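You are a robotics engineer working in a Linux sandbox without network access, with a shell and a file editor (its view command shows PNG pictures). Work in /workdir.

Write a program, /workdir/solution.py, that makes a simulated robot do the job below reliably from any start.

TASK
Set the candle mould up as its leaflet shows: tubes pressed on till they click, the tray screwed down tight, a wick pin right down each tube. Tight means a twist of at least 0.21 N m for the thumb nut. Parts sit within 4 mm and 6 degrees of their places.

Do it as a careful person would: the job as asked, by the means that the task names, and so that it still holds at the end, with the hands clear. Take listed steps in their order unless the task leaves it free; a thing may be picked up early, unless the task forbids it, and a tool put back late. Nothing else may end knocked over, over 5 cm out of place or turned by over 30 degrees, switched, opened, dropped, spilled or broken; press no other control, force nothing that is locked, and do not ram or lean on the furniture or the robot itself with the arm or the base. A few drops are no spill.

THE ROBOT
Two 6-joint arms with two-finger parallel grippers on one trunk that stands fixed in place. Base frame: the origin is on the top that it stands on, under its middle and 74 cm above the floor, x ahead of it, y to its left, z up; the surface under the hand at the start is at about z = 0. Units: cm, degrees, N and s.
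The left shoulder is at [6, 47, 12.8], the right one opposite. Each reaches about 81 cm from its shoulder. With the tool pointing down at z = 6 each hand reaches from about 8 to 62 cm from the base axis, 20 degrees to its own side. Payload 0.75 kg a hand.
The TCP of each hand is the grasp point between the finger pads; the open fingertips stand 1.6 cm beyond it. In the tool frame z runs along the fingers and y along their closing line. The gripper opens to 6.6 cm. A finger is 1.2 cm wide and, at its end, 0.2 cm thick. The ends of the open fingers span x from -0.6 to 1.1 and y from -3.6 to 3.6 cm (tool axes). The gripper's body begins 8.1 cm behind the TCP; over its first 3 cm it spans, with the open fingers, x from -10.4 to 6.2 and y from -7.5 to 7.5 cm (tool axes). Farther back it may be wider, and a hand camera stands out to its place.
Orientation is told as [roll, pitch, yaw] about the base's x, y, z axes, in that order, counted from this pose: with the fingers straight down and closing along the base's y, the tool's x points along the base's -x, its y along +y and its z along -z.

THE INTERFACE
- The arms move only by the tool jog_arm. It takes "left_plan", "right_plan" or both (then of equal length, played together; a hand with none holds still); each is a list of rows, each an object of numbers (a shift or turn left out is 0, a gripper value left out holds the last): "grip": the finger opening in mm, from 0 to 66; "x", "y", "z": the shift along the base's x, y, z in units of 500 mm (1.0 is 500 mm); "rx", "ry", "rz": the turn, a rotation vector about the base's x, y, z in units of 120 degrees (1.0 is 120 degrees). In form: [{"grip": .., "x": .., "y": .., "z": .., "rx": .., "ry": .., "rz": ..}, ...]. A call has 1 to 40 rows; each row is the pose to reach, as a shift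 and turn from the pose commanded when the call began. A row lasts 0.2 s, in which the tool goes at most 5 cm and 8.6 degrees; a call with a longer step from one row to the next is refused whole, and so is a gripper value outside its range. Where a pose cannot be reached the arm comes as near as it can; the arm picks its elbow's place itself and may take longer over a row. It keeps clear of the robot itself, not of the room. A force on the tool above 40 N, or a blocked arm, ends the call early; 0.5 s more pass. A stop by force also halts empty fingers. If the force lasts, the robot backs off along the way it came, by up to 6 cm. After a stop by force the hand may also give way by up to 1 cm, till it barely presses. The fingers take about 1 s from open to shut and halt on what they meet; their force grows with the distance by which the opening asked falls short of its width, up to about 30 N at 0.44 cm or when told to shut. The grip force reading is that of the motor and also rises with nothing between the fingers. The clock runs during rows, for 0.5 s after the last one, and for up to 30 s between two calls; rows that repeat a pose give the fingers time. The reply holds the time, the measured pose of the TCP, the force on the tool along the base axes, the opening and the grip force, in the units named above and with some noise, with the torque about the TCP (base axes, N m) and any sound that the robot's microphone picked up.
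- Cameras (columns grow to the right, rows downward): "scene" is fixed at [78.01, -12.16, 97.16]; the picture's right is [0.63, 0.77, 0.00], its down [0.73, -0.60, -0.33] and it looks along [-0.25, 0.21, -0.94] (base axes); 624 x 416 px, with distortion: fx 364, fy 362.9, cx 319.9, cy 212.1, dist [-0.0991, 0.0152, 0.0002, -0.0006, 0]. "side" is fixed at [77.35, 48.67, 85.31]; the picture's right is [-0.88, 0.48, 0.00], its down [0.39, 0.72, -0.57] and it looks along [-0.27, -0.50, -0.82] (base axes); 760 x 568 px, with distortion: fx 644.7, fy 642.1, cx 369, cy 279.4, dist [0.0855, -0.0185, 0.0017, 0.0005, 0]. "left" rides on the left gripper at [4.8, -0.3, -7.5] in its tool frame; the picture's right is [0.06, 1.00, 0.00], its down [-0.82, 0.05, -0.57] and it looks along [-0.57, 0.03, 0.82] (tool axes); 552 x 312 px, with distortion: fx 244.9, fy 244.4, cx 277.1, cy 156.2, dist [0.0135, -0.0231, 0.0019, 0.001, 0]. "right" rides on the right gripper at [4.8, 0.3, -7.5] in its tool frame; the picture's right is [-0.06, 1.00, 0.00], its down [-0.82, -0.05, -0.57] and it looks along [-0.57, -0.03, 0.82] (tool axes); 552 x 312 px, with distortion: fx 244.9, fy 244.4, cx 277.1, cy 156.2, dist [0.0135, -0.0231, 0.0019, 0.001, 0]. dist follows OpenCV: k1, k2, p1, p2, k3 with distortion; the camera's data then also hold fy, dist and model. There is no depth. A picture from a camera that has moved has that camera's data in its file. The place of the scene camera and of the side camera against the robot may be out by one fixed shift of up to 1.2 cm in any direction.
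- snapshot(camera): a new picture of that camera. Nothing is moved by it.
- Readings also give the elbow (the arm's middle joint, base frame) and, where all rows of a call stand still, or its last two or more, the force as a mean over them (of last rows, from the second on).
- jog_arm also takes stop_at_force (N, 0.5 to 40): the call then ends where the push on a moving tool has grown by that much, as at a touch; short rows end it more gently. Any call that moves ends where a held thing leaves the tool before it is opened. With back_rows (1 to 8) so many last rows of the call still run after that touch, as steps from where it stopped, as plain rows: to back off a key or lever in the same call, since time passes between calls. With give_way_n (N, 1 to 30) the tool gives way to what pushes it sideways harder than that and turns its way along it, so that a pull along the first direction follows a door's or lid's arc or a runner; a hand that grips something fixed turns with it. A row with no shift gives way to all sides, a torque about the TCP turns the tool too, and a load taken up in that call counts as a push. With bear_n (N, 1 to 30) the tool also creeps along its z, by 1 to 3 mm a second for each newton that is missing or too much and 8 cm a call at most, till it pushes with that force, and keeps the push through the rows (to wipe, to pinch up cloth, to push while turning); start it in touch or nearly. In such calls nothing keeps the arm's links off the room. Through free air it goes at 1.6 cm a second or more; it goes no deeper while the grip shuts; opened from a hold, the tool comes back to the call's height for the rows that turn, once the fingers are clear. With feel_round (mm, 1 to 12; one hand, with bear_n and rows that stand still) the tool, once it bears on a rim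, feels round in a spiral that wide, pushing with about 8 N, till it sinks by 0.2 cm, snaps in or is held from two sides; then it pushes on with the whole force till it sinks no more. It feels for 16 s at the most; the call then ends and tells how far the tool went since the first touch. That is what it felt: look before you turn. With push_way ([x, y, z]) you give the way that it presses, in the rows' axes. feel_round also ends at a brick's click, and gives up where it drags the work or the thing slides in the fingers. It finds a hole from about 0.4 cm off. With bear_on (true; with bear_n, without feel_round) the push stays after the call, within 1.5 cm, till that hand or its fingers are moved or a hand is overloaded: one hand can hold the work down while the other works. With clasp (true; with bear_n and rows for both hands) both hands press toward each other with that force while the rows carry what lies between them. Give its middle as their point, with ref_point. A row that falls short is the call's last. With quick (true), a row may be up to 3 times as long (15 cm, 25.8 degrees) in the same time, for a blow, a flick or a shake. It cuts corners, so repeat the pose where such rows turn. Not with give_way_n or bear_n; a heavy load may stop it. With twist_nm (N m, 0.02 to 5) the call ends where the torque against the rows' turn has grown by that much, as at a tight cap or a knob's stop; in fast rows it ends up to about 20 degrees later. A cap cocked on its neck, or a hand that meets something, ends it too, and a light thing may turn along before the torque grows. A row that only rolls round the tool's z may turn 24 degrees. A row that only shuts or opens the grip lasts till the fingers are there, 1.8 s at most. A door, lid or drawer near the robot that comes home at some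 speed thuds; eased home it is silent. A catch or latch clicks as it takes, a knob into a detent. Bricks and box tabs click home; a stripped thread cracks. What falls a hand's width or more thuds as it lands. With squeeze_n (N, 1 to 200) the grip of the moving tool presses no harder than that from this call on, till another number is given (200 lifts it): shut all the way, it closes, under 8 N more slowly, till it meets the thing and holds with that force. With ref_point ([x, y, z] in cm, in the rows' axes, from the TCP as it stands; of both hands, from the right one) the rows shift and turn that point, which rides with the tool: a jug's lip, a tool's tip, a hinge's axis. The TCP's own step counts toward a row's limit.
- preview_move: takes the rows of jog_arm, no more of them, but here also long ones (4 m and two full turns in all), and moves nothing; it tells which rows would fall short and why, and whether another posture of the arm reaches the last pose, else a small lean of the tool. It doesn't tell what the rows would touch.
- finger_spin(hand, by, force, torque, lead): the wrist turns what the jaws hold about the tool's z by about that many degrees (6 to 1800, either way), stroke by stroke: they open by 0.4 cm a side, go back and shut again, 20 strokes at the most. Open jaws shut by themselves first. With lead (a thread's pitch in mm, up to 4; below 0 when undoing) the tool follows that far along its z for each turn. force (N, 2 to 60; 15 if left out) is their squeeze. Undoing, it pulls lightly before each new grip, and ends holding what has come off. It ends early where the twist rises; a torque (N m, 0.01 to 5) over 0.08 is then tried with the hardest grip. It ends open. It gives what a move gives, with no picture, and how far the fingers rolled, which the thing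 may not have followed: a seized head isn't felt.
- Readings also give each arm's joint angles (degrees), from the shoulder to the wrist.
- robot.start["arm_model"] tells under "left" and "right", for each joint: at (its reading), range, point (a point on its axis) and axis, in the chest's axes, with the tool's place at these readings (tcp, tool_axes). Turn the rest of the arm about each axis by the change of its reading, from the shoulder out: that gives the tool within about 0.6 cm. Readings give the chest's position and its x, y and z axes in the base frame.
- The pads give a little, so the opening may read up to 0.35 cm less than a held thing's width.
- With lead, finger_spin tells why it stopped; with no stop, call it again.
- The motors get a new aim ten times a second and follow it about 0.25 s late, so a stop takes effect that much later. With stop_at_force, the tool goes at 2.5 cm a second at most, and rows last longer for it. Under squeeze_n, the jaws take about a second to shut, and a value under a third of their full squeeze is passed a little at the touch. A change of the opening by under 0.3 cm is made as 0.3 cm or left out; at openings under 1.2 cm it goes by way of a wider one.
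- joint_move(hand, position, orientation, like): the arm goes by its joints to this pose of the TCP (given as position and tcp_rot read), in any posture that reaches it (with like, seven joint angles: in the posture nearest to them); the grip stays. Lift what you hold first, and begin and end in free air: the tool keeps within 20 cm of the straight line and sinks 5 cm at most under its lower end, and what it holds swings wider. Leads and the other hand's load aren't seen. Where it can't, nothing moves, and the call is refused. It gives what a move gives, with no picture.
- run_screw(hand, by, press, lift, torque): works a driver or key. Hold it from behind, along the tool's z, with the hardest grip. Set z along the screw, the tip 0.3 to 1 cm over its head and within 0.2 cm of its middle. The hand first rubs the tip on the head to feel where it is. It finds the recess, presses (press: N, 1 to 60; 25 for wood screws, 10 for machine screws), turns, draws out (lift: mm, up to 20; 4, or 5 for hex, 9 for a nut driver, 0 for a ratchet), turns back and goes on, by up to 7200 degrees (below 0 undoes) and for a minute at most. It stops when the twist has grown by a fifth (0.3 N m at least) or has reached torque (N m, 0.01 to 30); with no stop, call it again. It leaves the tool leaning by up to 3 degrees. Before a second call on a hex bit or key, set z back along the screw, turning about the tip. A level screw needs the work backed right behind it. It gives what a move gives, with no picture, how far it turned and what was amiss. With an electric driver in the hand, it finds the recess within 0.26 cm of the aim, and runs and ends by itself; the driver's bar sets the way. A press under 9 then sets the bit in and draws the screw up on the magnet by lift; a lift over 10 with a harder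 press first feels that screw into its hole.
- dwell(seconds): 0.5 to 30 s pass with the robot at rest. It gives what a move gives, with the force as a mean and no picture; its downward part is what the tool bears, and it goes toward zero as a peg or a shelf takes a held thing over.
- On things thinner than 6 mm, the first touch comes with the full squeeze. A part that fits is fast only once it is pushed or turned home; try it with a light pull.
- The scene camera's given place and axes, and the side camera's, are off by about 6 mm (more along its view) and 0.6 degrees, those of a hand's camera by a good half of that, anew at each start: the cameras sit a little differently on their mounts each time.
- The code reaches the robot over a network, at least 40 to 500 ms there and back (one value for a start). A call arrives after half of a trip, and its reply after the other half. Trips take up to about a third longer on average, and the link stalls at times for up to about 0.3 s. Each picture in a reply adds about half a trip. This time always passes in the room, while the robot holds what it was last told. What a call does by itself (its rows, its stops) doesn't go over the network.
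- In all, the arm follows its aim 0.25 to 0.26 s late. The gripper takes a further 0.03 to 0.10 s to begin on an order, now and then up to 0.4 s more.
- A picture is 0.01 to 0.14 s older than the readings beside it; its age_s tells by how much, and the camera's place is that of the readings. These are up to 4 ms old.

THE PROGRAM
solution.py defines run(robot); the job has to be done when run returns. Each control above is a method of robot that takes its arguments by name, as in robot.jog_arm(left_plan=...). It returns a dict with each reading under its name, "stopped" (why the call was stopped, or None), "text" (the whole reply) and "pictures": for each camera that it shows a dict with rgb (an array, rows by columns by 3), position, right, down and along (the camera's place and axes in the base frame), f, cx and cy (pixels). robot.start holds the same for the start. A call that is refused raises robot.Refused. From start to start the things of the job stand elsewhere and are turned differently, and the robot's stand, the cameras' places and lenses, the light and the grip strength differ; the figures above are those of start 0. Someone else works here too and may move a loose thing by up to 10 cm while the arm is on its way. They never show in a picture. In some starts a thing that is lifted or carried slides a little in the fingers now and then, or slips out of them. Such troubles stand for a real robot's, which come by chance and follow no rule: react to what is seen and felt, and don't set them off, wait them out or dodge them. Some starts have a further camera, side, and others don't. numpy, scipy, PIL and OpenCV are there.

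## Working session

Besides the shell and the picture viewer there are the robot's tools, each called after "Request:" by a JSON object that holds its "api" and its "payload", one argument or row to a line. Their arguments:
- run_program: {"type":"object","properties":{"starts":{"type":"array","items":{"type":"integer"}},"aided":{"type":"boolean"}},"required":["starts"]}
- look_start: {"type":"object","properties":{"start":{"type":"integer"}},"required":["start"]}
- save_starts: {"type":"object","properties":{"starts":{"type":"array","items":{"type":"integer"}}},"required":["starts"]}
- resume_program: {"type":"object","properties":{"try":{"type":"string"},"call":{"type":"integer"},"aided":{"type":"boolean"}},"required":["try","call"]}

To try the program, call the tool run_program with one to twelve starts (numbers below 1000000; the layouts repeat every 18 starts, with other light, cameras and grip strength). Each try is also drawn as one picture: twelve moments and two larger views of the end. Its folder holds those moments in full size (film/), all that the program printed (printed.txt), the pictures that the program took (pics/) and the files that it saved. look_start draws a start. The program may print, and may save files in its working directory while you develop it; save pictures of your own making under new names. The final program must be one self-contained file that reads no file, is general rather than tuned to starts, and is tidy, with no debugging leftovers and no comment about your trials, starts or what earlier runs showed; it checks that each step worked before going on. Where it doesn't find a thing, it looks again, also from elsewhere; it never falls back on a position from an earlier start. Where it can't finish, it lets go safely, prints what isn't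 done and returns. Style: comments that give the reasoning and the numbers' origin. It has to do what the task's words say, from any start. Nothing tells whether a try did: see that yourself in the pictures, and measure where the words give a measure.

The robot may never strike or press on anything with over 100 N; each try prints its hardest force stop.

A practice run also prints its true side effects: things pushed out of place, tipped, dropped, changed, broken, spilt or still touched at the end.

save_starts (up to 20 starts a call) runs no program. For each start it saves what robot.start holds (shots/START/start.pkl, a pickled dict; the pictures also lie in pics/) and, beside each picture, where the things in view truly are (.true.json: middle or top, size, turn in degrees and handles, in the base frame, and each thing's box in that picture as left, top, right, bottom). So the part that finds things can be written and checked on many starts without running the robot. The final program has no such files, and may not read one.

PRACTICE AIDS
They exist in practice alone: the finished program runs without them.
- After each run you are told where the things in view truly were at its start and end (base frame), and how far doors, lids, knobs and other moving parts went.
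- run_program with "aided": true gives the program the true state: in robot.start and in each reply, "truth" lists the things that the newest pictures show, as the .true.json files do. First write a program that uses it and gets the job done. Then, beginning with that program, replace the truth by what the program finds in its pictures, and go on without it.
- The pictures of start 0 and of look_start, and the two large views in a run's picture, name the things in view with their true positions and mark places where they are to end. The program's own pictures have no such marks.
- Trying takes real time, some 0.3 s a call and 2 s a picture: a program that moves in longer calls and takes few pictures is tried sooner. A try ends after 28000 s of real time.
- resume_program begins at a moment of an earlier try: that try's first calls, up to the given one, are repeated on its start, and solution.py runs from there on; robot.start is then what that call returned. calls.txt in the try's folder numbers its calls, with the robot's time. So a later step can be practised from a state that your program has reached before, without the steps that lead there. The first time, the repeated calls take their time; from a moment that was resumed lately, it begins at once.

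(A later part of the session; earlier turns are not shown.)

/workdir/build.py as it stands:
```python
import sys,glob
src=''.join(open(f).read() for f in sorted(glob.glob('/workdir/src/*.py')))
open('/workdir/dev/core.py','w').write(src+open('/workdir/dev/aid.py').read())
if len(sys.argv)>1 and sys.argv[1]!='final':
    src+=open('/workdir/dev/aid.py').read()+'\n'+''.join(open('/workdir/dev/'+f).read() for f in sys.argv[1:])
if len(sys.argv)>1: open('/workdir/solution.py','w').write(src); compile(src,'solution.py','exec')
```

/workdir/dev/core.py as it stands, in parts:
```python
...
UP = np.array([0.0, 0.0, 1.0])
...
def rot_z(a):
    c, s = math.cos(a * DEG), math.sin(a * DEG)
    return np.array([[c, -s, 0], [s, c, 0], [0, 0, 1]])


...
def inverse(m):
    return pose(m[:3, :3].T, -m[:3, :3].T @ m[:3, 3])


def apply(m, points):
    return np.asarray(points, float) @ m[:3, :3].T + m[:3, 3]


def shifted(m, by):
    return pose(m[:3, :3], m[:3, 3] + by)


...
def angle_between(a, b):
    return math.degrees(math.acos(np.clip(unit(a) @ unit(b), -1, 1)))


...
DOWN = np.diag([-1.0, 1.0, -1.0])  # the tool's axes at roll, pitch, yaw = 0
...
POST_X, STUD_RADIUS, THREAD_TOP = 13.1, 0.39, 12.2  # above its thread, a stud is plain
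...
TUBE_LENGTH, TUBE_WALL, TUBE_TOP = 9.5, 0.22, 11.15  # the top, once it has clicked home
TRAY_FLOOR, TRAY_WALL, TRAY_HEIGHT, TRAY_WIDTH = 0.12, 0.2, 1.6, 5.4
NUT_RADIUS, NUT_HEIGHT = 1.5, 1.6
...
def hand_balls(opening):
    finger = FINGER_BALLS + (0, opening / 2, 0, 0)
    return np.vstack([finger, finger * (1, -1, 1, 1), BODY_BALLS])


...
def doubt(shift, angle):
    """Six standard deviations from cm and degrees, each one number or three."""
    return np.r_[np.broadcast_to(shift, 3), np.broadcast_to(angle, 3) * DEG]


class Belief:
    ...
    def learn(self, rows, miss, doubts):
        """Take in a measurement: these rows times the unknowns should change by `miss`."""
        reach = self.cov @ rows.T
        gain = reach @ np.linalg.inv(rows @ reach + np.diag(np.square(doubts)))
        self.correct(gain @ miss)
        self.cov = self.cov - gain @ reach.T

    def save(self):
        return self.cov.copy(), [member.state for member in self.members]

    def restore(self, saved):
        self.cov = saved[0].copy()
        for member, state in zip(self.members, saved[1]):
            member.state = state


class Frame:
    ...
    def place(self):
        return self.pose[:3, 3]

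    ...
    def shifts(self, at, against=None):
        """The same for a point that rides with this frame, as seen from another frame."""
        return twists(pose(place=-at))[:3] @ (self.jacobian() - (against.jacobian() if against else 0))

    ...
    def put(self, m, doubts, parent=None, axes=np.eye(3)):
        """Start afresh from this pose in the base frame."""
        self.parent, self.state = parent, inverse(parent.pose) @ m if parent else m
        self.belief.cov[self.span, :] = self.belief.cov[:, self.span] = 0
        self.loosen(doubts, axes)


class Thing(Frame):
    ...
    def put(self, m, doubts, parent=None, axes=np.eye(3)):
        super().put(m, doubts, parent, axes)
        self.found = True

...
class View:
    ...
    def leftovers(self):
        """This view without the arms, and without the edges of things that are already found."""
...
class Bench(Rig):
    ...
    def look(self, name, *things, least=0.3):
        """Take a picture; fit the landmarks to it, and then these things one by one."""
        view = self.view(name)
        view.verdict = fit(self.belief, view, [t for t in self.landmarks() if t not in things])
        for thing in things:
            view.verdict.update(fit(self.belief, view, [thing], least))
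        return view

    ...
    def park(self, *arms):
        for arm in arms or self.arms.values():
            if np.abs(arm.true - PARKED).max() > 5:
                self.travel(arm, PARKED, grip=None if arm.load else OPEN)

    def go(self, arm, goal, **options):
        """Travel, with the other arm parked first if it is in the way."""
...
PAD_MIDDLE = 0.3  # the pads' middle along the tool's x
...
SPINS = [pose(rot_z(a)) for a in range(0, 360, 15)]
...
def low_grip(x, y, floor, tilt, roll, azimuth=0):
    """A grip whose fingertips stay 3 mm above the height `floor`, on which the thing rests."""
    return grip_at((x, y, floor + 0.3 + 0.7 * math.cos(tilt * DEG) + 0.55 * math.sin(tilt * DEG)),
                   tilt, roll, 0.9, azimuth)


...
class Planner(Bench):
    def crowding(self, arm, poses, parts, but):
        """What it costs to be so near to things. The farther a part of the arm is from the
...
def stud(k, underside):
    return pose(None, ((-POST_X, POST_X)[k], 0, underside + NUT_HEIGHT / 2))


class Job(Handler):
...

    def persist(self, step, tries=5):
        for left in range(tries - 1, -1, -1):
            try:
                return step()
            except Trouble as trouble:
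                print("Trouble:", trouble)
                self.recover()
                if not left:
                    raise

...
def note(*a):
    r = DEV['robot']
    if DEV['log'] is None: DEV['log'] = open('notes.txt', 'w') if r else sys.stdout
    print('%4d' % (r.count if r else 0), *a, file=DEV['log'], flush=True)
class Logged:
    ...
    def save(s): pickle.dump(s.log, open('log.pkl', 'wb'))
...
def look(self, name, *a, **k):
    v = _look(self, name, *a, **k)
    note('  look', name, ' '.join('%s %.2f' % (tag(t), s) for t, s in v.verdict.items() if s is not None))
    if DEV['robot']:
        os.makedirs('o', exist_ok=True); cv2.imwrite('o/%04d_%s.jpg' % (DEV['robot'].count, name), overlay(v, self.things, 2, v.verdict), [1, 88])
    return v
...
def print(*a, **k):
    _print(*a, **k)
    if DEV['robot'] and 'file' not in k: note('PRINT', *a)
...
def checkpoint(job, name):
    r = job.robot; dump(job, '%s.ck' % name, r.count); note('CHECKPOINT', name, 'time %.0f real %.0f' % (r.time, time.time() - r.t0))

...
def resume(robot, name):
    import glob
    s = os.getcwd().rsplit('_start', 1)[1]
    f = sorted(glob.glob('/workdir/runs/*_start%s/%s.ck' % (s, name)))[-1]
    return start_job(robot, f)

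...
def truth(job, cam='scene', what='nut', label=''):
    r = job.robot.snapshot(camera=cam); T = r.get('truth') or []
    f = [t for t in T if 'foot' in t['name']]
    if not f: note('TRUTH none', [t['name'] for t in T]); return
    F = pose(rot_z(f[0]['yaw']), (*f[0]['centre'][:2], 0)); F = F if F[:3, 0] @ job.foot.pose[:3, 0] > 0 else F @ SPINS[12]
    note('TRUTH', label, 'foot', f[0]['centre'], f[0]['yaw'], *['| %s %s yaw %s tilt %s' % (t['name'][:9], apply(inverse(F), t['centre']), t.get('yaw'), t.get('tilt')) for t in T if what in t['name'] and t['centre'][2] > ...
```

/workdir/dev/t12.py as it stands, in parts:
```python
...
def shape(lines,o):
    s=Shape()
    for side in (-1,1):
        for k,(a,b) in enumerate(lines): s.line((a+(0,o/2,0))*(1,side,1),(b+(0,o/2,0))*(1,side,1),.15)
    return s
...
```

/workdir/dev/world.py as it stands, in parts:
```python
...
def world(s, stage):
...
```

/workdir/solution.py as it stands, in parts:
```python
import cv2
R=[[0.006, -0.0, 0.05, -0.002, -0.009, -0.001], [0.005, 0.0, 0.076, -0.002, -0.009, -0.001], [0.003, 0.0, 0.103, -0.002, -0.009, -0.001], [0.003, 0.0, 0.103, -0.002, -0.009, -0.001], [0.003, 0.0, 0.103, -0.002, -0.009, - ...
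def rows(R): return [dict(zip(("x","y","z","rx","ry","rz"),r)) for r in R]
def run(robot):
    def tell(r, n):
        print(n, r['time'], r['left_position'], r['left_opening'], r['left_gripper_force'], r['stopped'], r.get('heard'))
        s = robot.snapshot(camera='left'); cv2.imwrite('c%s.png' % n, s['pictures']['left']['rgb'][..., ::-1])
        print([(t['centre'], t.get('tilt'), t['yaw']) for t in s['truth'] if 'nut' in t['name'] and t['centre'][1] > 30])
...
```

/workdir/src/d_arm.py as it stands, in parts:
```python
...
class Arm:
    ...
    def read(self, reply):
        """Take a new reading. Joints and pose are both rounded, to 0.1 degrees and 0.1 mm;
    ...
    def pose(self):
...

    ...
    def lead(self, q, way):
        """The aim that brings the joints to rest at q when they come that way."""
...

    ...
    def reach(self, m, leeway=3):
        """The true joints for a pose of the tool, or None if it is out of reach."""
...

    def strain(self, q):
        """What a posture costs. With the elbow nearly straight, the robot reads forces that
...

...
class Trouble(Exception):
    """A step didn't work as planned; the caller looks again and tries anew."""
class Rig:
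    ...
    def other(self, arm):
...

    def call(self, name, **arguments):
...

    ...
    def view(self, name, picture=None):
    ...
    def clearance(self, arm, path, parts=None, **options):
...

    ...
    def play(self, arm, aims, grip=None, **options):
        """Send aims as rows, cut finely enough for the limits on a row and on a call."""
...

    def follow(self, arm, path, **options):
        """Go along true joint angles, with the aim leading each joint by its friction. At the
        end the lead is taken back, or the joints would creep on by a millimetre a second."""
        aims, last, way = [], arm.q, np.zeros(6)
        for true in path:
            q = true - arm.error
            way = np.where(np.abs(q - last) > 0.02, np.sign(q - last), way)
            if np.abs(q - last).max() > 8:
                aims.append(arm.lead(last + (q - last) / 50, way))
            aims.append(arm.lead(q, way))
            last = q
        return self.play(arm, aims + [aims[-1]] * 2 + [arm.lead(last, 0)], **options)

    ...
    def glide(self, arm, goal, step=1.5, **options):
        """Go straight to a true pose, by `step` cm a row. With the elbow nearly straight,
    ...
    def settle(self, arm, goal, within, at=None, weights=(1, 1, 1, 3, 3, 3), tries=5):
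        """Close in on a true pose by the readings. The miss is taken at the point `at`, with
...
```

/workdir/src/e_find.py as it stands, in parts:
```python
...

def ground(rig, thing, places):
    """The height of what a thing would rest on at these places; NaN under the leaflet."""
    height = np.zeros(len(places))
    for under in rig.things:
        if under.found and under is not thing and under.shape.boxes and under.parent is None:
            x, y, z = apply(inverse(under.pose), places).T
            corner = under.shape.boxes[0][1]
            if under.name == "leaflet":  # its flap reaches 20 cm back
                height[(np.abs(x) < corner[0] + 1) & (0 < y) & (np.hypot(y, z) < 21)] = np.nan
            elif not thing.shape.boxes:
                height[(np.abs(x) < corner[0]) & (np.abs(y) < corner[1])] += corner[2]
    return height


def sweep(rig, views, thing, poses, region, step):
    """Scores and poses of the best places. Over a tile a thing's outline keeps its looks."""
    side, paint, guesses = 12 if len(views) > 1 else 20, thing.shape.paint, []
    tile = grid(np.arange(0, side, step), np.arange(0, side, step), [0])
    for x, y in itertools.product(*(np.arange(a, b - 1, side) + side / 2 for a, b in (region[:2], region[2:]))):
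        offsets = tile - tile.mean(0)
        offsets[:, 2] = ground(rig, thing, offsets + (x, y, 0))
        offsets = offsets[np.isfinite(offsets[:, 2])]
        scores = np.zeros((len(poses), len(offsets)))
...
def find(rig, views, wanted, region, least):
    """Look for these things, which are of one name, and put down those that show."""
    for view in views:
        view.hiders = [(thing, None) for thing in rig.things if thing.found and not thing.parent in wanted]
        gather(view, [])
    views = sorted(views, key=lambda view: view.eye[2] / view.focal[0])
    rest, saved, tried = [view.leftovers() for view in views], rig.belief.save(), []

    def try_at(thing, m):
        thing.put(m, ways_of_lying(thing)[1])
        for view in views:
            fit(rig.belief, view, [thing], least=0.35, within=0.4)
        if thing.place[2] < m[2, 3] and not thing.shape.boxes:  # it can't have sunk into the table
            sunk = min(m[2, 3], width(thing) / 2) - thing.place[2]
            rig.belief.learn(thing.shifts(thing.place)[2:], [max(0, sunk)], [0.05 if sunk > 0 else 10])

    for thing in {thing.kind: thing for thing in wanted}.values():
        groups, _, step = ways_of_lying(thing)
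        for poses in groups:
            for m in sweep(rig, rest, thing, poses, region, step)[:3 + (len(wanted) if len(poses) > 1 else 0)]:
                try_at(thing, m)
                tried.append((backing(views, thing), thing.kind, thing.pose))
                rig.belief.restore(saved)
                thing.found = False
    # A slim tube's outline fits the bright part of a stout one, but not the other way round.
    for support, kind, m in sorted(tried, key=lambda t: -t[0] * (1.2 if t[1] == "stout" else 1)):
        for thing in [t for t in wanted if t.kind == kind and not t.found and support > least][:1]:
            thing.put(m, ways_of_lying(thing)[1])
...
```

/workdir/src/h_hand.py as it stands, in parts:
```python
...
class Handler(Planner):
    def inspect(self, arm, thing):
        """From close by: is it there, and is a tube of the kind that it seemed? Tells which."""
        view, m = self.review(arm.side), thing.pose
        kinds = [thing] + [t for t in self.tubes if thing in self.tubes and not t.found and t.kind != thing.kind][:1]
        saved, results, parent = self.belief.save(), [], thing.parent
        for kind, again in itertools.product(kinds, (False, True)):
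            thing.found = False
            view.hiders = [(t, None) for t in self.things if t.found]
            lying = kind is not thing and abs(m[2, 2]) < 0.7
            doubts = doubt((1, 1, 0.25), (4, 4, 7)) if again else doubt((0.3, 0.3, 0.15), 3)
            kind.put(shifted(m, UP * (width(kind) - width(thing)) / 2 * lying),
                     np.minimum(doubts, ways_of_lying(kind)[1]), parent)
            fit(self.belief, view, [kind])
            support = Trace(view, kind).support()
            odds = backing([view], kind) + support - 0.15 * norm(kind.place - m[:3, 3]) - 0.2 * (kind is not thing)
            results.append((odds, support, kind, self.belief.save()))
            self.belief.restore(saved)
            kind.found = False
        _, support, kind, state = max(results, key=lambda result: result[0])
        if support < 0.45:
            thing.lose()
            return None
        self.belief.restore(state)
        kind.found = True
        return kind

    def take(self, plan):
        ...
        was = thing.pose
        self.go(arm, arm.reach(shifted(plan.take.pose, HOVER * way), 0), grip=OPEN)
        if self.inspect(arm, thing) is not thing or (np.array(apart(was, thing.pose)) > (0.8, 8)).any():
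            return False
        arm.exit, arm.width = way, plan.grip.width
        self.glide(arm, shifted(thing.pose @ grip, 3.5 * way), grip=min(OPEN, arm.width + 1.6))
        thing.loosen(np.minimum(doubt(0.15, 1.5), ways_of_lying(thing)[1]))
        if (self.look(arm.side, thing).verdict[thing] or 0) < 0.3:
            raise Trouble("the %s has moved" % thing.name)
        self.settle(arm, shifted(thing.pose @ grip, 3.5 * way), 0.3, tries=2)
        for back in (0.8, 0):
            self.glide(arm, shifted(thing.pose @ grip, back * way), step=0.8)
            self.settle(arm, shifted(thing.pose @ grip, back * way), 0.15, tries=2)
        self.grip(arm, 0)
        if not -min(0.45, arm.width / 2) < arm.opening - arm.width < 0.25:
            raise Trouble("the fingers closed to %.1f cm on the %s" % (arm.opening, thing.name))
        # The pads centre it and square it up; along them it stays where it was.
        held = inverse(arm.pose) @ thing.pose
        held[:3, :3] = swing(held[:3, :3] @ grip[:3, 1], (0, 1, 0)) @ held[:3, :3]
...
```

Request:
{"api": "resume_program", "payload": {
  "try": "028_start14",
  "call": 433,
  "aided": true
}}

```text
start 14: the program ran to its end; ended at 812 s after 25 calls; force stops 0; side effects: taper nut1 is still touched; picture: runs/032_start14/film.png
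truly, at the start (base frame, cm): candle mould foot middle [44.4, 6.8, 6.6], turned -91.0 degrees; pouring tray middle [62.6, 6.7, 0.8], turned -106.0 degrees; wick pin middle [46.6, 26.1, 6.9], turned 88.0 degrees; wick pin middle [46.8, 30.5, 6.9], turned 88.0 degrees; wick pin middle [46.9, 34.9, 6.9], turned 88.0 degrees; wick pin middle [47.1, 39.3, 6.9], turned 88.0 degrees; slim mould tube middle [70.7, -37.0, 1.4], turned -44.0 degrees; stout mould tube middle [59.7, -5.0, 2.4], turned -102.0 degrees; stout mould tube middle [35.0, -28.0, 2.1], turned 4.0 degrees; slim mould tube middle [45.1, -18.2, 2.3], turned -123.0 degrees; thumb nut middle [50.9, 26.3, 1.7], turned 149.0 degrees; thumb nut middle [55.7, 40.5, 1.7], turned 118.0 degrees; candle mould leaflet middle [22.7, 0.3, 13.3], turned 106.0 degrees; wick pin board middle [51.4, 32.5, 2.7], turned 88.0 degrees; tube board middle [53.9, -21.0, 1.3], turned 85.0 degrees
truly, at the end (base frame, cm): candle mould foot middle [44.4, 6.8, 6.6], turned -91.0 degrees; pouring tray middle [44.3, 6.9, 11.9], turned -91.0 degrees; wick pin middle [46.7, 26.0, 6.9], turned 88.0 degrees; wick pin middle [46.9, 30.5, 6.9], turned 88.0 degrees; wick pin middle [47.0, 34.7, 6.9], turned 88.0 degrees; wick pin middle [47.3, 39.1, 6.9], turned 88.0 degrees; slim mould tube middle [44.5, 14.6, 6.4], turned -6.0 degrees; stout mould tube middle [44.4, 9.6, 6.4], turned 114.0 degrees; stout mould tube middle [44.3, 4.0, 6.4], turned 179.0 degrees; slim mould tube middle [44.2, -1.0, 6.4], turned 44.0 degrees; thumb nut middle [44.2, -6.2, 13.0], turned -143.0 degrees; thumb nut middle [55.9, 40.6, 1.7], turned 120.0 degrees; wick pin board middle [51.4, 32.4, 2.7], turned 88.0 degrees; tube board middle [53.9, -21.0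, 1.3], turned 85.0 degrees; candle mould leaflet middle [22.7, 0.4, 13.3], turned 106.0 degrees
a0 783.3 [56.13, 40.13, 6.12] 2.83 33.0 None None
[([55.8, 40.5, 5.4], 0, 118.0)]
a1 789.4 [56.26, 40.07, 5.78] 2.83 33.4 None None
[([55.7, 40.6, 3.8], 2, 121.0)]
a2 795.5 [56.15, 40.14, 5.91] 2.83 33.1 None None
[([55.6, 40.6, 4.1], 2, 121.0)]
a3 801.7 [56.28, 40.08, 6.09] 2.83 33.5 None None
[([55.7, 40.6, 4.3], 2, 120.0)]
a4 808.0 [56.08, 40.14, 5.98] 2.83 33.1 None None
[([55.5, 40.7, 4.2], 2, 120.0)]
```

```bash
cd /workdir && python3 - <<'E'
p='/workdir/src/e_find.py'; s=open(p).read()
a=s.index('def ground('); b=s.index('def sweep(')
s=s[:a]+'''def ground(rig, thing, places, margin=0.0):
    """The height of what a thing would rest on at these places; NaN under the leaflet."""
    height = np.zeros(len(places))
    for under in rig.things:
        if under.found and under is not thing and under.shape.boxes and not isinstance(under.parent, Arm):
            x, y, z = apply(inverse(under.pose), places).T
            corner = under.shape.boxes[0][1]
            if under.name == "leaflet":  # its flap reaches 20 cm back
                height[(np.abs(x) < corner[0] + 1) & (0 < y) & (np.hypot(y, z) < 21)] = np.nan
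            elif not thing.shape.boxes:
                over = (np.abs(x) < corner[0] - margin) & (np.abs(y) < corner[1] - margin)
                height = np.maximum(height, over * (under.place[2] + corner[2]))
    return height


def rest(rig, thing):
    """A loose thing touches the ground somewhere, which tells its distance better than its size."""
    points = apply(thing.pose, thing.shape.points)
    gaps = points[:, 2] - ground(rig, thing, points * (1, 1, 0), 0.3)
    gaps = np.where(gaps > -0.5, gaps, points[:, 2])  # beside a board, not in it
    if gaps.min() < 0.5 and not thing.shape.boxes and not thing.parent:
        rig.belief.learn(thing.shifts(points[gaps.argmin()])[2:], [-gaps.min()], [0.06])


'''+s[b:]
a=s.index('        if thing.place[2] < m[2, 3] and not'); b=s.index('    for thing in {thing.kind')
s=s[:a]+'        rest(rig, thing)\n\n'+s[b:]
s=s.replace('rest, saved, tried = [view.leftovers()','bare, saved, tried = [view.leftovers()').replace('sweep(rig, rest, thing','sweep(rig, bare, thing')
open(p,'w').write(s)
p='/workdir/src/h_hand.py'; s=open(p).read()
s=s.replace('''        self.belief.restore(state)
        kind.found = True
''','''        self.belief.restore(state)
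        kind.found = True
        rest(self, kind)
''').replace('''            raise Trouble("the %s has moved" % thing.name)
''','''            raise Trouble("the %s has moved" % thing.name)
        rest(self, thing)
''')
open(p,'w').write(s)
E
cat > dev/q10.py <<'E'
def run(robot):
    robot, job = resume(robot, 'nut1')
    try:
        arm = job.arms['right']; nut = job.started[0]; job.park(job.arms['left'])
        poses = [nut.pose @ s @ pose(DOWN, (0, 0, 1.0)) for s in SPINS]
        ok = [(abs(q[5]), m) for m in poses for q in [arm.reach(m, 0)] if q is not None]
        m = min(ok, key=lambda o: o[0])[1]; note('q', arm.reach(m, 0)); g = inverse(nut.pose) @ m
        job.go(arm, arm.reach(shifted(m, 2.5 * UP), -4), grip=4.6)
        job.look(arm.side, nut)
        job.glide(arm, nut.pose @ g); job.settle(arm, nut.pose @ g, 0.1); job.look(arm.side, nut); job.settle(arm, nut.pose @ g, 0.07)
        truth(job, 'right'); checkpoint(job, 'around')
        for i in range(8):
            r = job.call('finger_spin', hand='right', by=360, lead=1.5, torque=0.3); note('F', arm.force, arm.torque, arm.pose[:3, 3], r['time']); truth(job, 'right')
    except Exception: traceback.print_exc()
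    finally: robot.save()
E
python3 build.py q10.py
```

```text
(no output)
```

Request:
{"api": "resume_program", "payload": {
  "try": "028_start14",
  "call": 419,
  "aided": true
}}

```text
start 14: the program ran to its end; ended at 765 s after 2 calls; force stops 0; side effects: none; picture: runs/033_start14/film.png
truly, at the start (base frame, cm): candle mould foot middle [44.4, 6.8, 6.6], turned -91.0 degrees; pouring tray middle [62.6, 6.7, 0.8], turned -106.0 degrees; wick pin middle [46.6, 26.1, 6.9], turned 88.0 degrees; wick pin middle [46.8, 30.5, 6.9], turned 88.0 degrees; wick pin middle [46.9, 34.9, 6.9], turned 88.0 degrees; wick pin middle [47.1, 39.3, 6.9], turned 88.0 degrees; slim mould tube middle [70.7, -37.0, 1.4], turned -44.0 degrees; stout mould tube middle [59.7, -5.0, 2.4], turned -102.0 degrees; stout mould tube middle [35.0, -28.0, 2.1], turned 4.0 degrees; slim mould tube middle [45.1, -18.2, 2.3], turned -123.0 degrees; thumb nut middle [50.9, 26.3, 1.7], turned 149.0 degrees; thumb nut middle [55.7, 40.5, 1.7], turned 118.0 degrees; candle mould leaflet middle [22.7, 0.3, 13.3], turned 106.0 degrees; wick pin board middle [51.4, 32.5, 2.7], turned 88.0 degrees; tube board middle [53.9, -21.0, 1.3], turned 85.0 degrees
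truly, at the end (base frame, cm): candle mould foot middle [44.4, 6.8, 6.6], turned -91.0 degrees; pouring tray middle [44.3, 6.9, 11.9], turned -91.0 degrees; wick pin middle [46.7, 26.1, 6.9], turned 88.0 degrees; wick pin middle [46.9, 30.5, 6.9], turned 88.0 degrees; wick pin middle [47.1, 34.9, 6.9], turned 88.0 degrees; wick pin middle [47.2, 39.3, 6.9], turned 88.0 degrees; slim mould tube middle [44.5, 14.6, 6.4], turned -6.0 degrees; stout mould tube middle [44.4, 9.6, 6.4], turned 114.0 degrees; stout mould tube middle [44.3, 4.0, 6.4], turned 179.0 degrees; slim mould tube middle [44.2, -1.0, 6.4], turned 44.0 degrees; thumb nut middle [44.2, -6.2, 13.0], turned -141.0 degrees; thumb nut middle [55.7, 40.5, 1.7], turned 118.0 degrees; tube board middle [53.9, -21.0, 1.3], turned 85.0 degrees; candle mould leaflet middle [22.7, 0.4, 13.3], turned 106.0 degrees; wick pin board middle [51.4, 32.5, 2.7], turned 88.0 degrees
Traceback (most recent call last):
  File "solution.py", line 2200, in run
    job.go(arm, arm.reach(shifted(m, 2.5 * UP), -4), grip=4.6)
    ~~~~~~^^^^^^^^^^^^^^^^^^^^^^^^^^^^^^^^^^^^^^^^^^^^^^^^^^^^
  File "solution.py", line 1490, in go
    if between(arm.balls(goal, arm.parts()), other.balls(other.true, other.parts())).min() > 6:
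               ~~~~~~~~~^^^^^^^^^^^^^^^^^^^
  File "solution.py", line 990, in balls
    tool, elbow, wrist, _ = self.kin.links(true)
                            ~~~~~~~~~~~~~~^^^^^^
  File "solution.py", line 135, in links
    waist = rot_z(self.sense * q[0])
                               ~^^^
TypeError: 'NoneType' object is not subscriptable
```

```bash
cd /workdir && python3 - <<'E'
p='/workdir/src/d_arm.py'; s=open(p).read()
s=s.replace('''    def follow(self, arm, path, **options):''','''    def follow(self, arm, path, relax=True, **options):''')
s=s.replace('''aims + [aims[-1]] * 2 + [arm.lead(last, 0)], **options)''','''aims + [aims[-1]] * 2 + [arm.lead(last, 0)] * relax, **options)''')
open(p,'w').write(s)
p='/workdir/src/i_job.py'; s=open(p).read()
s=s.replace('''    def persist(self''','''    def strokes(self, k):
        """The best arm and tool poses, in the foot's frame, for turning a nut clockwise. Upright, only
        the last joint turns; where the arm is too short for that, the hand leans and goes round on a
        cone. It stays at one height, with the fingertips 7 mm over the tray."""
        best, axis = (np.inf,), pose(None, (stud(k, 0)[0, 3], 0, TUBE_TOP + TRAY_FLOOR + 0.7))
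        for arm, tilt, roll in itertools.product(self.arms.values(), range(0, 41, 5), (0, 180)):
            grip = low_grip(0, 0, -0.3, tilt, roll) @ pose(None, (PAD_MIDDLE * (tilt == 0), 0, 0))
            arcs, last = [[]], None
            for angle in range(360, -360, -10) if (tilt / 20) ** 2 < best[0] else ():
                m = axis @ pose(rot_z(angle)) @ grip
                q = arm.reach(self.foot.pose @ m, 8)
                cost = np.inf if q is None or q[2] < 42 else arm.strain(q) + self.crowding(
                    arm, [self.foot.pose @ m], hand_balls(2 * NUT_RADIUS + 1), [self.started[k]])
                if cost > 8 or last is None or np.abs(q - last).max() > 30:
                    arcs.append([])
                if cost <= 8:
                    arcs[-1].append((cost, m))
                last = q
            for arc, n in itertools.product(arcs, (5, 7, 10, 15, 22)):
                for costs, poses in (zip(*arc[i:i + n]) for i in range(len(arc) - n + 1)):
                    best = min(best, (max(costs) + (tilt / 20) ** 2 + 30 / (n - 1), arm, poses), key=lambda b: b[0])
        if len(best) == 1:
            raise Trouble("no hand can turn the nut")
        return best[1:]

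    def persist(self''')
open(p,'w').write(s)
E
cat > dev/t35.py <<'E'
from world import *
import core
core.note=lambda *a: None
for s in range(int(sys.argv[1]),18,2):
    j=world(s,1); t0=time.time(); out=[]
    for k in (0,1):
        j.nuts[k].put(j.foot.pose@stud(k,THREAD_TOP),doubt(.01,.01),j.foot); j.started[k]=j.nuts[k]
    for k in (0,1):
        try:
            a,P=j.strokes(k); Q=np.array([a.reach(j.foot.pose@m) for m in P])
            out.append('%s t%2.0f span %3d elbow %.0f-%.0f gap %.2f up %s'%(a.side[0],angle_between(P[0][:3,2],-UP),10*len(P)-10,Q[:,2].min(),Q[:,2].max(),j.clearance(a,Q,hand_balls(4),but=[j.nuts[k]],alone=True).min(), a.reach(shifted(j.foot.pose@P[0],3*UP)) is not None))
        except Trouble as e: out.append(str(e))
    print('%2d'%s,' | '.join(out),'%.0fs'%(time.time()-t0),flush=True)
E
python3 build.py; cd dev; (OMP_NUM_THREADS=1 python3 t35.py 0 > /tmp/a0 & OMP_NUM_THREADS=1 python3 t35.py 1 > /tmp/a1; wait); sort -n /tmp/a0 /tmp/a1
```

```text
 0 r t 0 span 140 elbow 55-55 gap 0.53 up True | l t 5 span 210 elbow 72-85 gap 0.41 up True 1s
 1 r t 5 span 140 elbow 42-51 gap 0.45 up True | l t 5 span 210 elbow 64-79 gap 0.41 up True 1s
 2 r t 5 span 210 elbow 59-70 gap 0.41 up True | l t 0 span 140 elbow 55-55 gap 0.53 up True 1s
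 3 r t 5 span 210 elbow 60-71 gap 0.41 up True | l t 5 span 210 elbow 89-99 gap 0.41 up True 1s
 4 r t10 span 140 elbow 43-60 gap 0.46 up True | l t 5 span 210 elbow 63-71 gap 0.40 up True 1s
 5 r t25 span  90 elbow 46-60 gap 0.37 up True | l t 5 span 210 elbow 52-69 gap 0.41 up True 1s
 6 r t10 span 140 elbow 43-60 gap 0.46 up True | l t 5 span 210 elbow 59-75 gap 0.41 up True 1s
 7 r t 0 span 140 elbow 56-56 gap 0.53 up True | l t 5 span 210 elbow 44-59 gap 0.40 up True 1s
 8 r t30 span  90 elbow 47-69 gap 0.44 up True | l t25 span  90 elbow 47-66 gap 0.44 up True 0s
 9 r t 0 span 140 elbow 54-54 gap 0.53 up True | l t 5 span 210 elbow 56-72 gap 0.41 up True 1s
10 r t 5 span 210 elbow 53-70 gap 0.41 up True | l t 0 span 140 elbow 54-54 gap 0.53 up True 1s
11 r t 5 span 210 elbow 48-58 gap 0.40 up True | l t 5 span 210 elbow 61-76 gap 0.41 up True 1s
12 r t 5 span 210 elbow 59-74 gap 0.41 up True | l t 5 span 140 elbow 43-51 gap 0.40 up True 1s
13 r t15 span  90 elbow 47-59 gap 0.53 up True | l t 0 span 140 elbow 65-65 gap 0.53 up True 1s
14 l t 5 span 210 elbow 67-78 gap 0.41 up True | r t15 span  90 elbow 49-63 gap 0.56 up True 1s
15 r t25 span  90 elbow 46-62 gap 0.37 up True | l t 5 span 210 elbow 82-93 gap 0.41 up True 1s
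16 r t10 span 140 elbow 45-58 gap 0.39 up True | l t 0 span 140 elbow 71-71 gap 0.53 up True 1s
17 r t 5 span 210 elbow 60-75 gap 0.41 up True | l t 5 span 210 elbow 43-56 gap 0.40 up True 1s
```

```bash
cd /workdir && sed -i 's/max(costs) + (tilt \/ 20) \*\* 2 + 30/max(costs) + (tilt \/ 20) ** 2 + 2 * (tilt > 0) + 30/' src/i_job.py && cat > dev/q10.py <<'E'
def run(robot):
    robot, job = resume(robot, 'nut1')
    try:
        k = 0; nut = job.started[k]; arm, P = job.strokes(k); job.park(job.other(arm))
        at = lambda m, h=0: shifted(job.foot.pose @ m, h * UP)
        job.go(arm, arm.reach(at(P[0], 3.5), -4), grip=4.0)
        job.look(arm.side, nut)
        job.glide(arm, at(P[0], 2)); job.settle(arm, at(P[0], 2), 0.15); job.glide(arm, at(P[0]), step=0.7)
        checkpoint(job, 'around')
        for i in range(40):
            job.look(arm.side); miss = job.settle(arm, at(P[0]), 0.12, weights=(1, 1, 1, 3, 3, 0.3), tries=3)
            job.grip(arm, 0); w = arm.opening
            r = job.follow(arm, [arm.reach(at(m), -4) for m in P[1:]], relax=False, twist_nm=0.3)
            note('F', 'miss %.2f open %.2f' % (miss, w), arm.force, arm.torque, 'aim-q', arm.aim - arm.q, 'off', arm.pose[:3, 3] - at(P[-1])[:3, 3], 't', r['time']); truth(job, 'right')
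            job.play(arm, [arm.lead(arm.q, 0)], grip=4.0); truth(job, 'right', label='open')
            if r['stopped']: break
            job.follow(arm, [arm.reach(at(m), -4) for m in P[-2::-1]])
        checkpoint(job, 'tight')
    except Exception: traceback.print_exc()
    finally: robot.save()
E
python3 build.py q10.py
```

```text
(no output)
```

Request:
{"api": "resume_program", "payload": {
  "try": "028_start14",
  "call": 419,
  "aided": true
}}

```text
start 14: the program ran to its end; ended at 1424 s after 272 calls; force stops 0; side effects: none; picture: runs/034_start14/film.png
truly, at the start (base frame, cm): candle mould foot middle [44.4, 6.8, 6.6], turned -91.0 degrees; pouring tray middle [62.6, 6.7, 0.8], turned -106.0 degrees; wick pin middle [46.6, 26.1, 6.9], turned 88.0 degrees; wick pin middle [46.8, 30.5, 6.9], turned 88.0 degrees; wick pin middle [46.9, 34.9, 6.9], turned 88.0 degrees; wick pin middle [47.1, 39.3, 6.9], turned 88.0 degrees; slim mould tube middle [70.7, -37.0, 1.4], turned -44.0 degrees; stout mould tube middle [59.7, -5.0, 2.4], turned -102.0 degrees; stout mould tube middle [35.0, -28.0, 2.1], turned 4.0 degrees; slim mould tube middle [45.1, -18.2, 2.3], turned -123.0 degrees; thumb nut middle [50.9, 26.3, 1.7], turned 149.0 degrees; thumb nut middle [55.7, 40.5, 1.7], turned 118.0 degrees; candle mould leaflet middle [22.7, 0.3, 13.3], turned 106.0 degrees; wick pin board middle [51.4, 32.5, 2.7], turned 88.0 degrees; tube board middle [53.9, -21.0, 1.3], turned 85.0 degrees
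truly, at the end (base frame, cm):
```

```bash
cd /workdir && egrep " F |TRUTH|stopped|heard|CHECK" runs/034_start14/notes.txt | sed 's/thumb nut//; s/TRUTH//' | awk '{printf "%s", $0; if ($0 ~ /open foot/ || $0 ~ /CHECK/) print ""}' | sed 's/  */ /g; s/foot \[/[/g; s/, 6.6\]/]/g' | cut -c1-330
```

```text
 426 CHECKPOINT around time 776 real 14
 432 F miss 0.24 open 2.83 [-13.9 -19.1 0.8] [ 0.32 -0.18 0.13] aim-q [ 0.09 -0.3 -0.5 -0.18 -0.06 0.31] off [0.04 0.06 0.02] t 791.4 433 [44.4, 6.8] -91.0 | [-13. -0.03 12.9 ] yaw 125.0 tilt 0 435 open [44.4, 6.8] -91.0 | [-13. -0.03 12.9 ] yaw 125.0 tilt 0
 442 F miss 0.24 open 2.83 [-14.9 -17.4 0. ] [ 0.35 -0.12 0.12] aim-q [ 0.09 -0.1 -0.59 -0.23 0.04 0.41] off [0.01 0.06 0.18] t 814.7 443 [44.4, 6.8] -91.0 | [-13. -0.03 12.9 ] yaw 34.0 tilt 0 445 open [44.4, 6.8] -91.0 | [-13. -0.03 12.9 ] yaw 34.0 tilt 0
 449 F miss 0.12 open 2.83 [-15. -18.1 -0.4] [ 0.38 -0.13 0.12] aim-q [ 0.12 -0.23 -0.56 -0.49 -0.29 0.53] off [-0.07 0.03 0.02] t 831.6 450 [44.4, 6.8] -91.0 | [-13. -0.03 12.9 ] yaw -56.0 tilt 0 452 open [44.4, 6.8] -91.0 | [-13. -0.03 12.9 ] yaw -56.0 tilt 0
 457 F miss 0.04 open 2.83 [-15.1 -18.3 -0.3] [ 0.41 -0.17 0.13] aim-q [ 0.05 -0.18 -0.71 -0.16 -0.03 0.51] off [-0.03 0.06 0.01] t 853.8 458 [44.4, 6.8] -91.0 | [-13. -0.03 12.8 ] yaw -146.0 tilt 0 460 open [44.4, 6.8] -91.0 | [-13. -0.03 12.8 ] yaw -146.0 tilt 0
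 464 F miss 0.12 open 2.83 [-14.6 -18. 0.1] [ 0.31 -0.15 0.11] aim-q [ 0.07 0.03 -0.99 -0.17 0.25 0.55] off [-0.02 0.04 0.08] t 873.4 465 [44.4, 6.8] -91.0 | [-13. -0.03 12.8 ] yaw 125.0 tilt 0 467 open [44.4, 6.8] -91.0 | [-13. -0.03 12.8 ] yaw 125.0 tilt 0
 472 F miss 0.04 open 2.83 [-15.5 -19.6 -0.3] [ 0.38 -0.16 0.12] aim-q [ 0.08 -0.28 -0.52 -0.27 -0.32 0.52] off [-0.04 0.03 -0.01] t 895.2 473 [44.4, 6.8] -91.0 | [-13. -0.03 12.8 ] yaw 34.0 tilt 0 475 open [44.4, 6.8] -91.0 | [-13. -0.03 12.8 ] yaw 34.0 tilt 0
 479 F miss 0.07 open 2.83 [-16.6 -20.2 0.6] [ 0.37 -0.06 0.11] aim-q [ 0.11 -0.25 -0.82 -0.3 0.08 0.43] off [-0.01 0.04 -0.13] t 914.7 480 [44.4, 6.8] -91.0 | [-13. -0.03 12.7 ] yaw -56.0 tilt 0 482 open [44.4, 6.8] -91.0 | [-13. -0.03 12.7 ] yaw -56.0 tilt 0
 487 F miss 0.10 open 2.83 [-16.2 -19.9 -0.2] [ 0.37 -0.28 0.12] aim-q [ 0.09 -0.3 -0.61 -0.18 -0.02 0.39] off [ 0.03 0.06 -0.06] t 936.1 488 [44.4, 6.8] -91.0 | [-13. -0.03 12.7 ] yaw -146.0 tilt 0 490 open [44.4, 6.8] -91.0 | [-13. -0.03 12.7 ] yaw -146.0 tilt 0
 495 F miss 0.04 open 2.83 [-15.9 -19.5 0. ] [ 0.53 -0.21 0.15] aim-q [ 0.04 -0.38 -0.35 -0.13 -0.38 0.26] off [-0.03 0.04 0.01] t 956.7 496 [44.4, 6.8] -91.0 | [-13. -0.03 12.7 ] yaw 124.0 tilt 0 498 open [44.4, 6.8] -91.0 | [-13. -0.03 12.7 ] yaw 124.0 tilt 0
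 504 F miss 0.09 open 2.83 [-19.8 -23.1 0.5] [ 0.48 -0.23 0.1 ] aim-q [ 0.04 -0.45 0.04 -0.32 -0.9 0.42] off [-0.08 0.04 0.12] t 979.6 505 [44.4, 6.8] -91.0 | [-13. -0.03 12.6 ] yaw 34.0 tilt 0 507 open [44.4, 6.8] -91.0 | [-13. -0.03 12.6 ] yaw 34.0 tilt 0
 511 F miss 0.11 open 2.83 [-10. -12.9 0.5] [ 0.49 -0.13 0.14] aim-q [ 0.16 -0.4 -0.73 -0.31 0.03 0.19] off [ 0.01 0.02 -0.22] t 995.7 512 [44.4, 6.8] -91.0 | [-13. -0.03 12.6 ] yaw -56.0 tilt 0 514 open [44.4, 6.8] -91.0 | [-13. -0.03 12.6 ] yaw -56.0 tilt 0
 520 F miss 0.07 open 2.83 [-17.2 -20.9 1. ] [ 0.37 -0.16 0.11] aim-q [ 0.1 -0.25 -0.48 -0.31 -0.28 0.36] off [-0.04 0.04 0.06] t 1018.7 521 [44.4, 6.8] -91.0 | [-13. -0.03 12.6 ] yaw -147.0 tilt 0 523 open [44.4, 6.8] -91.0 | [-13. -0.03 12.6 ] yaw -147.0 tilt 0
 528 F miss 0.05 open 2.83 [-16.6 -21.5 -0.6] [ 0.49 -0.19 0.14] aim-q [ 0.06 -0.36 -0.48 -0.21 -0.32 0.45] off [-0.03 0.02 -0.04] t 1039.3 529 [44.4, 6.8] -91.0 | [-13. -0.03 12.6 ] yaw 123.0 tilt 0 531 open [44.4, 6.8] -91.0 | [-13. -0.03 12.6 ] yaw 123.0 tilt 0
 536 F miss 0.08 open 2.83 [-15.9 -20.5 0.1] [ 0.54 -0.2 0.12] aim-q [ 0.05 -0.58 -0.23 -0.09 -0.41 0.04] off [ 0.03 0.06 -0.15] t 1059.9 537 [44.4, 6.8] -91.0 | [-13. -0.03 12.5 ] yaw 34.0 tilt 0 539 open [44.4, 6.8] -91.0 | [-13. -0.03 12.5 ] yaw 34.0 tilt 0
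 544 F miss 0.06 open 2.83 [-16.5 -20.5 0.3] [ 0.41 -0.26 0.13] aim-q [ 0.16 -0.38 -0.22 -0.26 -0.38 0.42] off [0.05 0.05 0.07] t 1081.5 545 [44.4, 6.8] -91.0 | [-13. -0.03 12.5 ] yaw -56.0 tilt 0 547 open [44.4, 6.8] -91.0 | [-13. -0.03 12.5 ] yaw -56.0 tilt 0
 551 F miss 0.11 open 2.83 [-16.4 -18.1 0. ] [ 0.15 -0.37 0.15] aim-q [ 0.08 0.01 -0.96 -0.23 0.2 0.34] off [-0.02 0.03 0.04] t 1102.1 552 [44.4, 6.8] -91.0 | [-13. -0.03 12.5 ] yaw -146.0 tilt 0 554 open [44.4, 6.8] -91.0 | [-13. -0.03 12.5 ] yaw -146.0 tilt 0
 561 F miss 0.08 open 2.83 [-16.1 -20.2 -0.2] [ 0.54 -0.22 0.13] aim-q [ 0.11 -0.33 -0.5 -0.18 -0.21 0.28] off [ 0.02 0.02 -0.04] t 1125.4 562 [44.4, 6.8] -91.0 | [-13. -0.03 12.4 ] yaw 124.0 tilt 0 564 open [44.4, 6.8] -91.0 | [-13. -0.03 12.4 ] yaw 124.0 tilt 0
 571 F miss 0.08 open 2.83 [-17.7 -21.5 -0.2] [ 0.28 -0.07 0.11] aim-q [ 0.11 -0.22 -0.69 -0.35 -0.06 0.54] off [-0.04 0.02 -0.02] t 1149.0 572 [44.4, 6.8] -91.0 | [-13. -0.03 12.4 ] yaw 34.0 tilt 0 574 open [44.4, 6.8] -91.0 | [-13. -0.03 12.4 ] yaw 34.0 tilt 0
 579 F miss 0.08 open 2.83 [-15.7 -21.5 0.2] [ 0.54 -0.18 0.11] aim-q [ 0.06 -0.39 -0.54 -0.07 -0.13 0.15] off [ 0.02 0.05 -0.09] t 1170.6 580 [44.4, 6.8] -91.0 | [-13. -0.03 12.4 ] yaw -56.0 tilt 0 582 open [44.4, 6.8] -91.0 | [-13. -0.03 12.4 ] yaw -56.0 tilt 0
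 587 F miss 0.10 open 2.83 [-16.7 -21.1 -0.4] [ 0.55 -0.21 0.13] aim-q [ 0.12 -0.43 -0.43 -0.39 -0.38 0.43] off [-0.03 0.02 -0.1 ] t 1191.4 588 [44.4, 6.8] -91.0 | [-13. -0.03 12.3 ] yaw -146.0 tilt 0 590 open [44.4, 6.8] -91.0 | [-13. -0.03 12.3 ] yaw -146.0 tilt 0
 597 F miss 0.12 open 2.83 [-11.5 -15.1 -0.5] [ 0.23 -0.1 0.14] aim-q [ 0.15 -0.3 -0.79 -0.35 -0.02 0.47] off [-0.02 0.01 -0.18] t 1214.1 598 [44.4, 6.8] -91.0 | [-13. -0.03 12.3 ] yaw 123.0 tilt 0 600 open [44.4, 6.8] -91.0 | [-13. -0.03 12.3 ] yaw 123.0 tilt 0
 607 F miss 0.21 open 2.83 [-17.5 -20.2 -0.5] [ 0.34 -0.25 0.11] aim-q [ 0.08 -0.21 -0.42 -0.16 -0.25 0.45] off [0.01 0.03 0.15] t 1238.6 608 [44.4, 6.8] -91.0 | [-13. -0.03 12.3 ] yaw 34.0 tilt 0 610 open [44.4, 6.8] -91.0 | [-13. -0.03 12.3 ] yaw 34.0 tilt 0
 616 F miss 0.04 open 2.83 [-17.3 -21. -0.9] [ 0.4 -0.15 0.12] aim-q [ 0.05 -0.16 -0.64 -0.14 -0.08 0.4 ] off [-0.01 0.03 0.08] t 1260.7 617 [44.4, 6.8] -91.0 | [-13. -0.03 12.2 ] yaw -56.0 tilt 0 619 open [44.4, 6.8] -91.0 | [-13. -0.03 12.2 ] yaw -56.0 tilt 0
 626 F miss 0.23 open 2.83 [-18. -22.1 0.5] [ 0.55 -0.09 0.11] aim-q [ 0.11 -0.6 -0.48 -0.29 -0.34 0.37] off [-0.03 0.01 -0.29] t 1282.2 627 [44.4, 6.8] -91.0 | [-13. -0.03 12.2 ] yaw -146.0 tilt 0 629 open [44.4, 6.8] -91.0 | [-13. -0.03 12.2 ] yaw -146.0 tilt 0
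 636 F miss 0.18 open 2.83 [-14.2 -20. -0.6] [ 0.37 -0.2 0.47] aim-q [ 0.13 -0.65 -0.01 -0.15 -0.34 1.71] off [ 0.15 0.09 -0.05] t 1305.4 637 [44.4, 6.8] -91.0 | [-13. -0.03 12.2 ] yaw -173.0 tilt 0 639 none [] 646 F miss 0.25 open 2.83 [-4.6 -7.9 2.3] [0. 0.09 0.36] aim-q [ 0.13 -0.47 -0.29 -0.04 -0.13 1.33] off [ 0.15 0.07 -0.
 653 F miss 0.05 open 2.83 [-10.8 -14.8 -0.5] [ 0.27 -0.25 0.33] aim-q [ 0.15 -0.54 -0.24 -0.19 -0.11 1.25] off [ 0.13 0.09 -0.07] t 1346.1 654 [44.4, 6.8] -91.0 | [-13. -0.03 12.2 ] yaw -176.0 tilt 0 656 open [44.4, 6.8] -91.0 | [-13. -0.03 12.2 ] yaw -176.0 tilt 0
 660 F miss 0.09 open 2.83 [ -8.7 -14. -0.3] [ 0.41 -0.13 0.34] aim-q [ 0.15 -0.32 -0.87 -0.16 0.4 0.89] off [ 0.1 0.05 -0.19] t 1362.5 661 none [] 663 none [] 670 F miss 0.04 open 2.83 [-14.9 -19.1 -0.6] [ 0.44 -0.14 0.24] aim-q [ 0.18 -0.29 -0.71 -0.26 0.21 0.84] off [ 0.1 0.04 -0.11] t 1384.9 671 none [] 673 open [44.4, 6.8] 
 680 F miss 0.42 open 2.83 [-15.4 -18.9 -0.1] [ 0.27 -0.33 0.16] aim-q [ 0.15 -0.34 -0.36 -0.12 0.07 0.35] off [0.16 0.07 0.09] t 1409.3 681 [44.4, 6.8] -91.0 | [-13. -0.03 12.2 ] yaw -179.0 tilt 0 683 open [44.4, 6.8] -91.0 | [-13. -0.03 12.2 ] yaw -179.0 tilt 0
 688 < jog_arm {'twist_nm': 0.3} stopped in row 5 (right hand): the torque grew by the amount asked; the commanded pose is now the measured one 688 F miss 0.08 open 2.83 [4.4 3.5 1.7] [0.13 0.24 0.1 ] aim-q [0. 0. 0. 0. 0. 0.] off [-0.09 0.21 0.09] t 1422.6 689 [44.4, 6.8] -91.0 | [-13. -0.03 12.2 ] yaw -180.0 tilt 0 691 none []
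```

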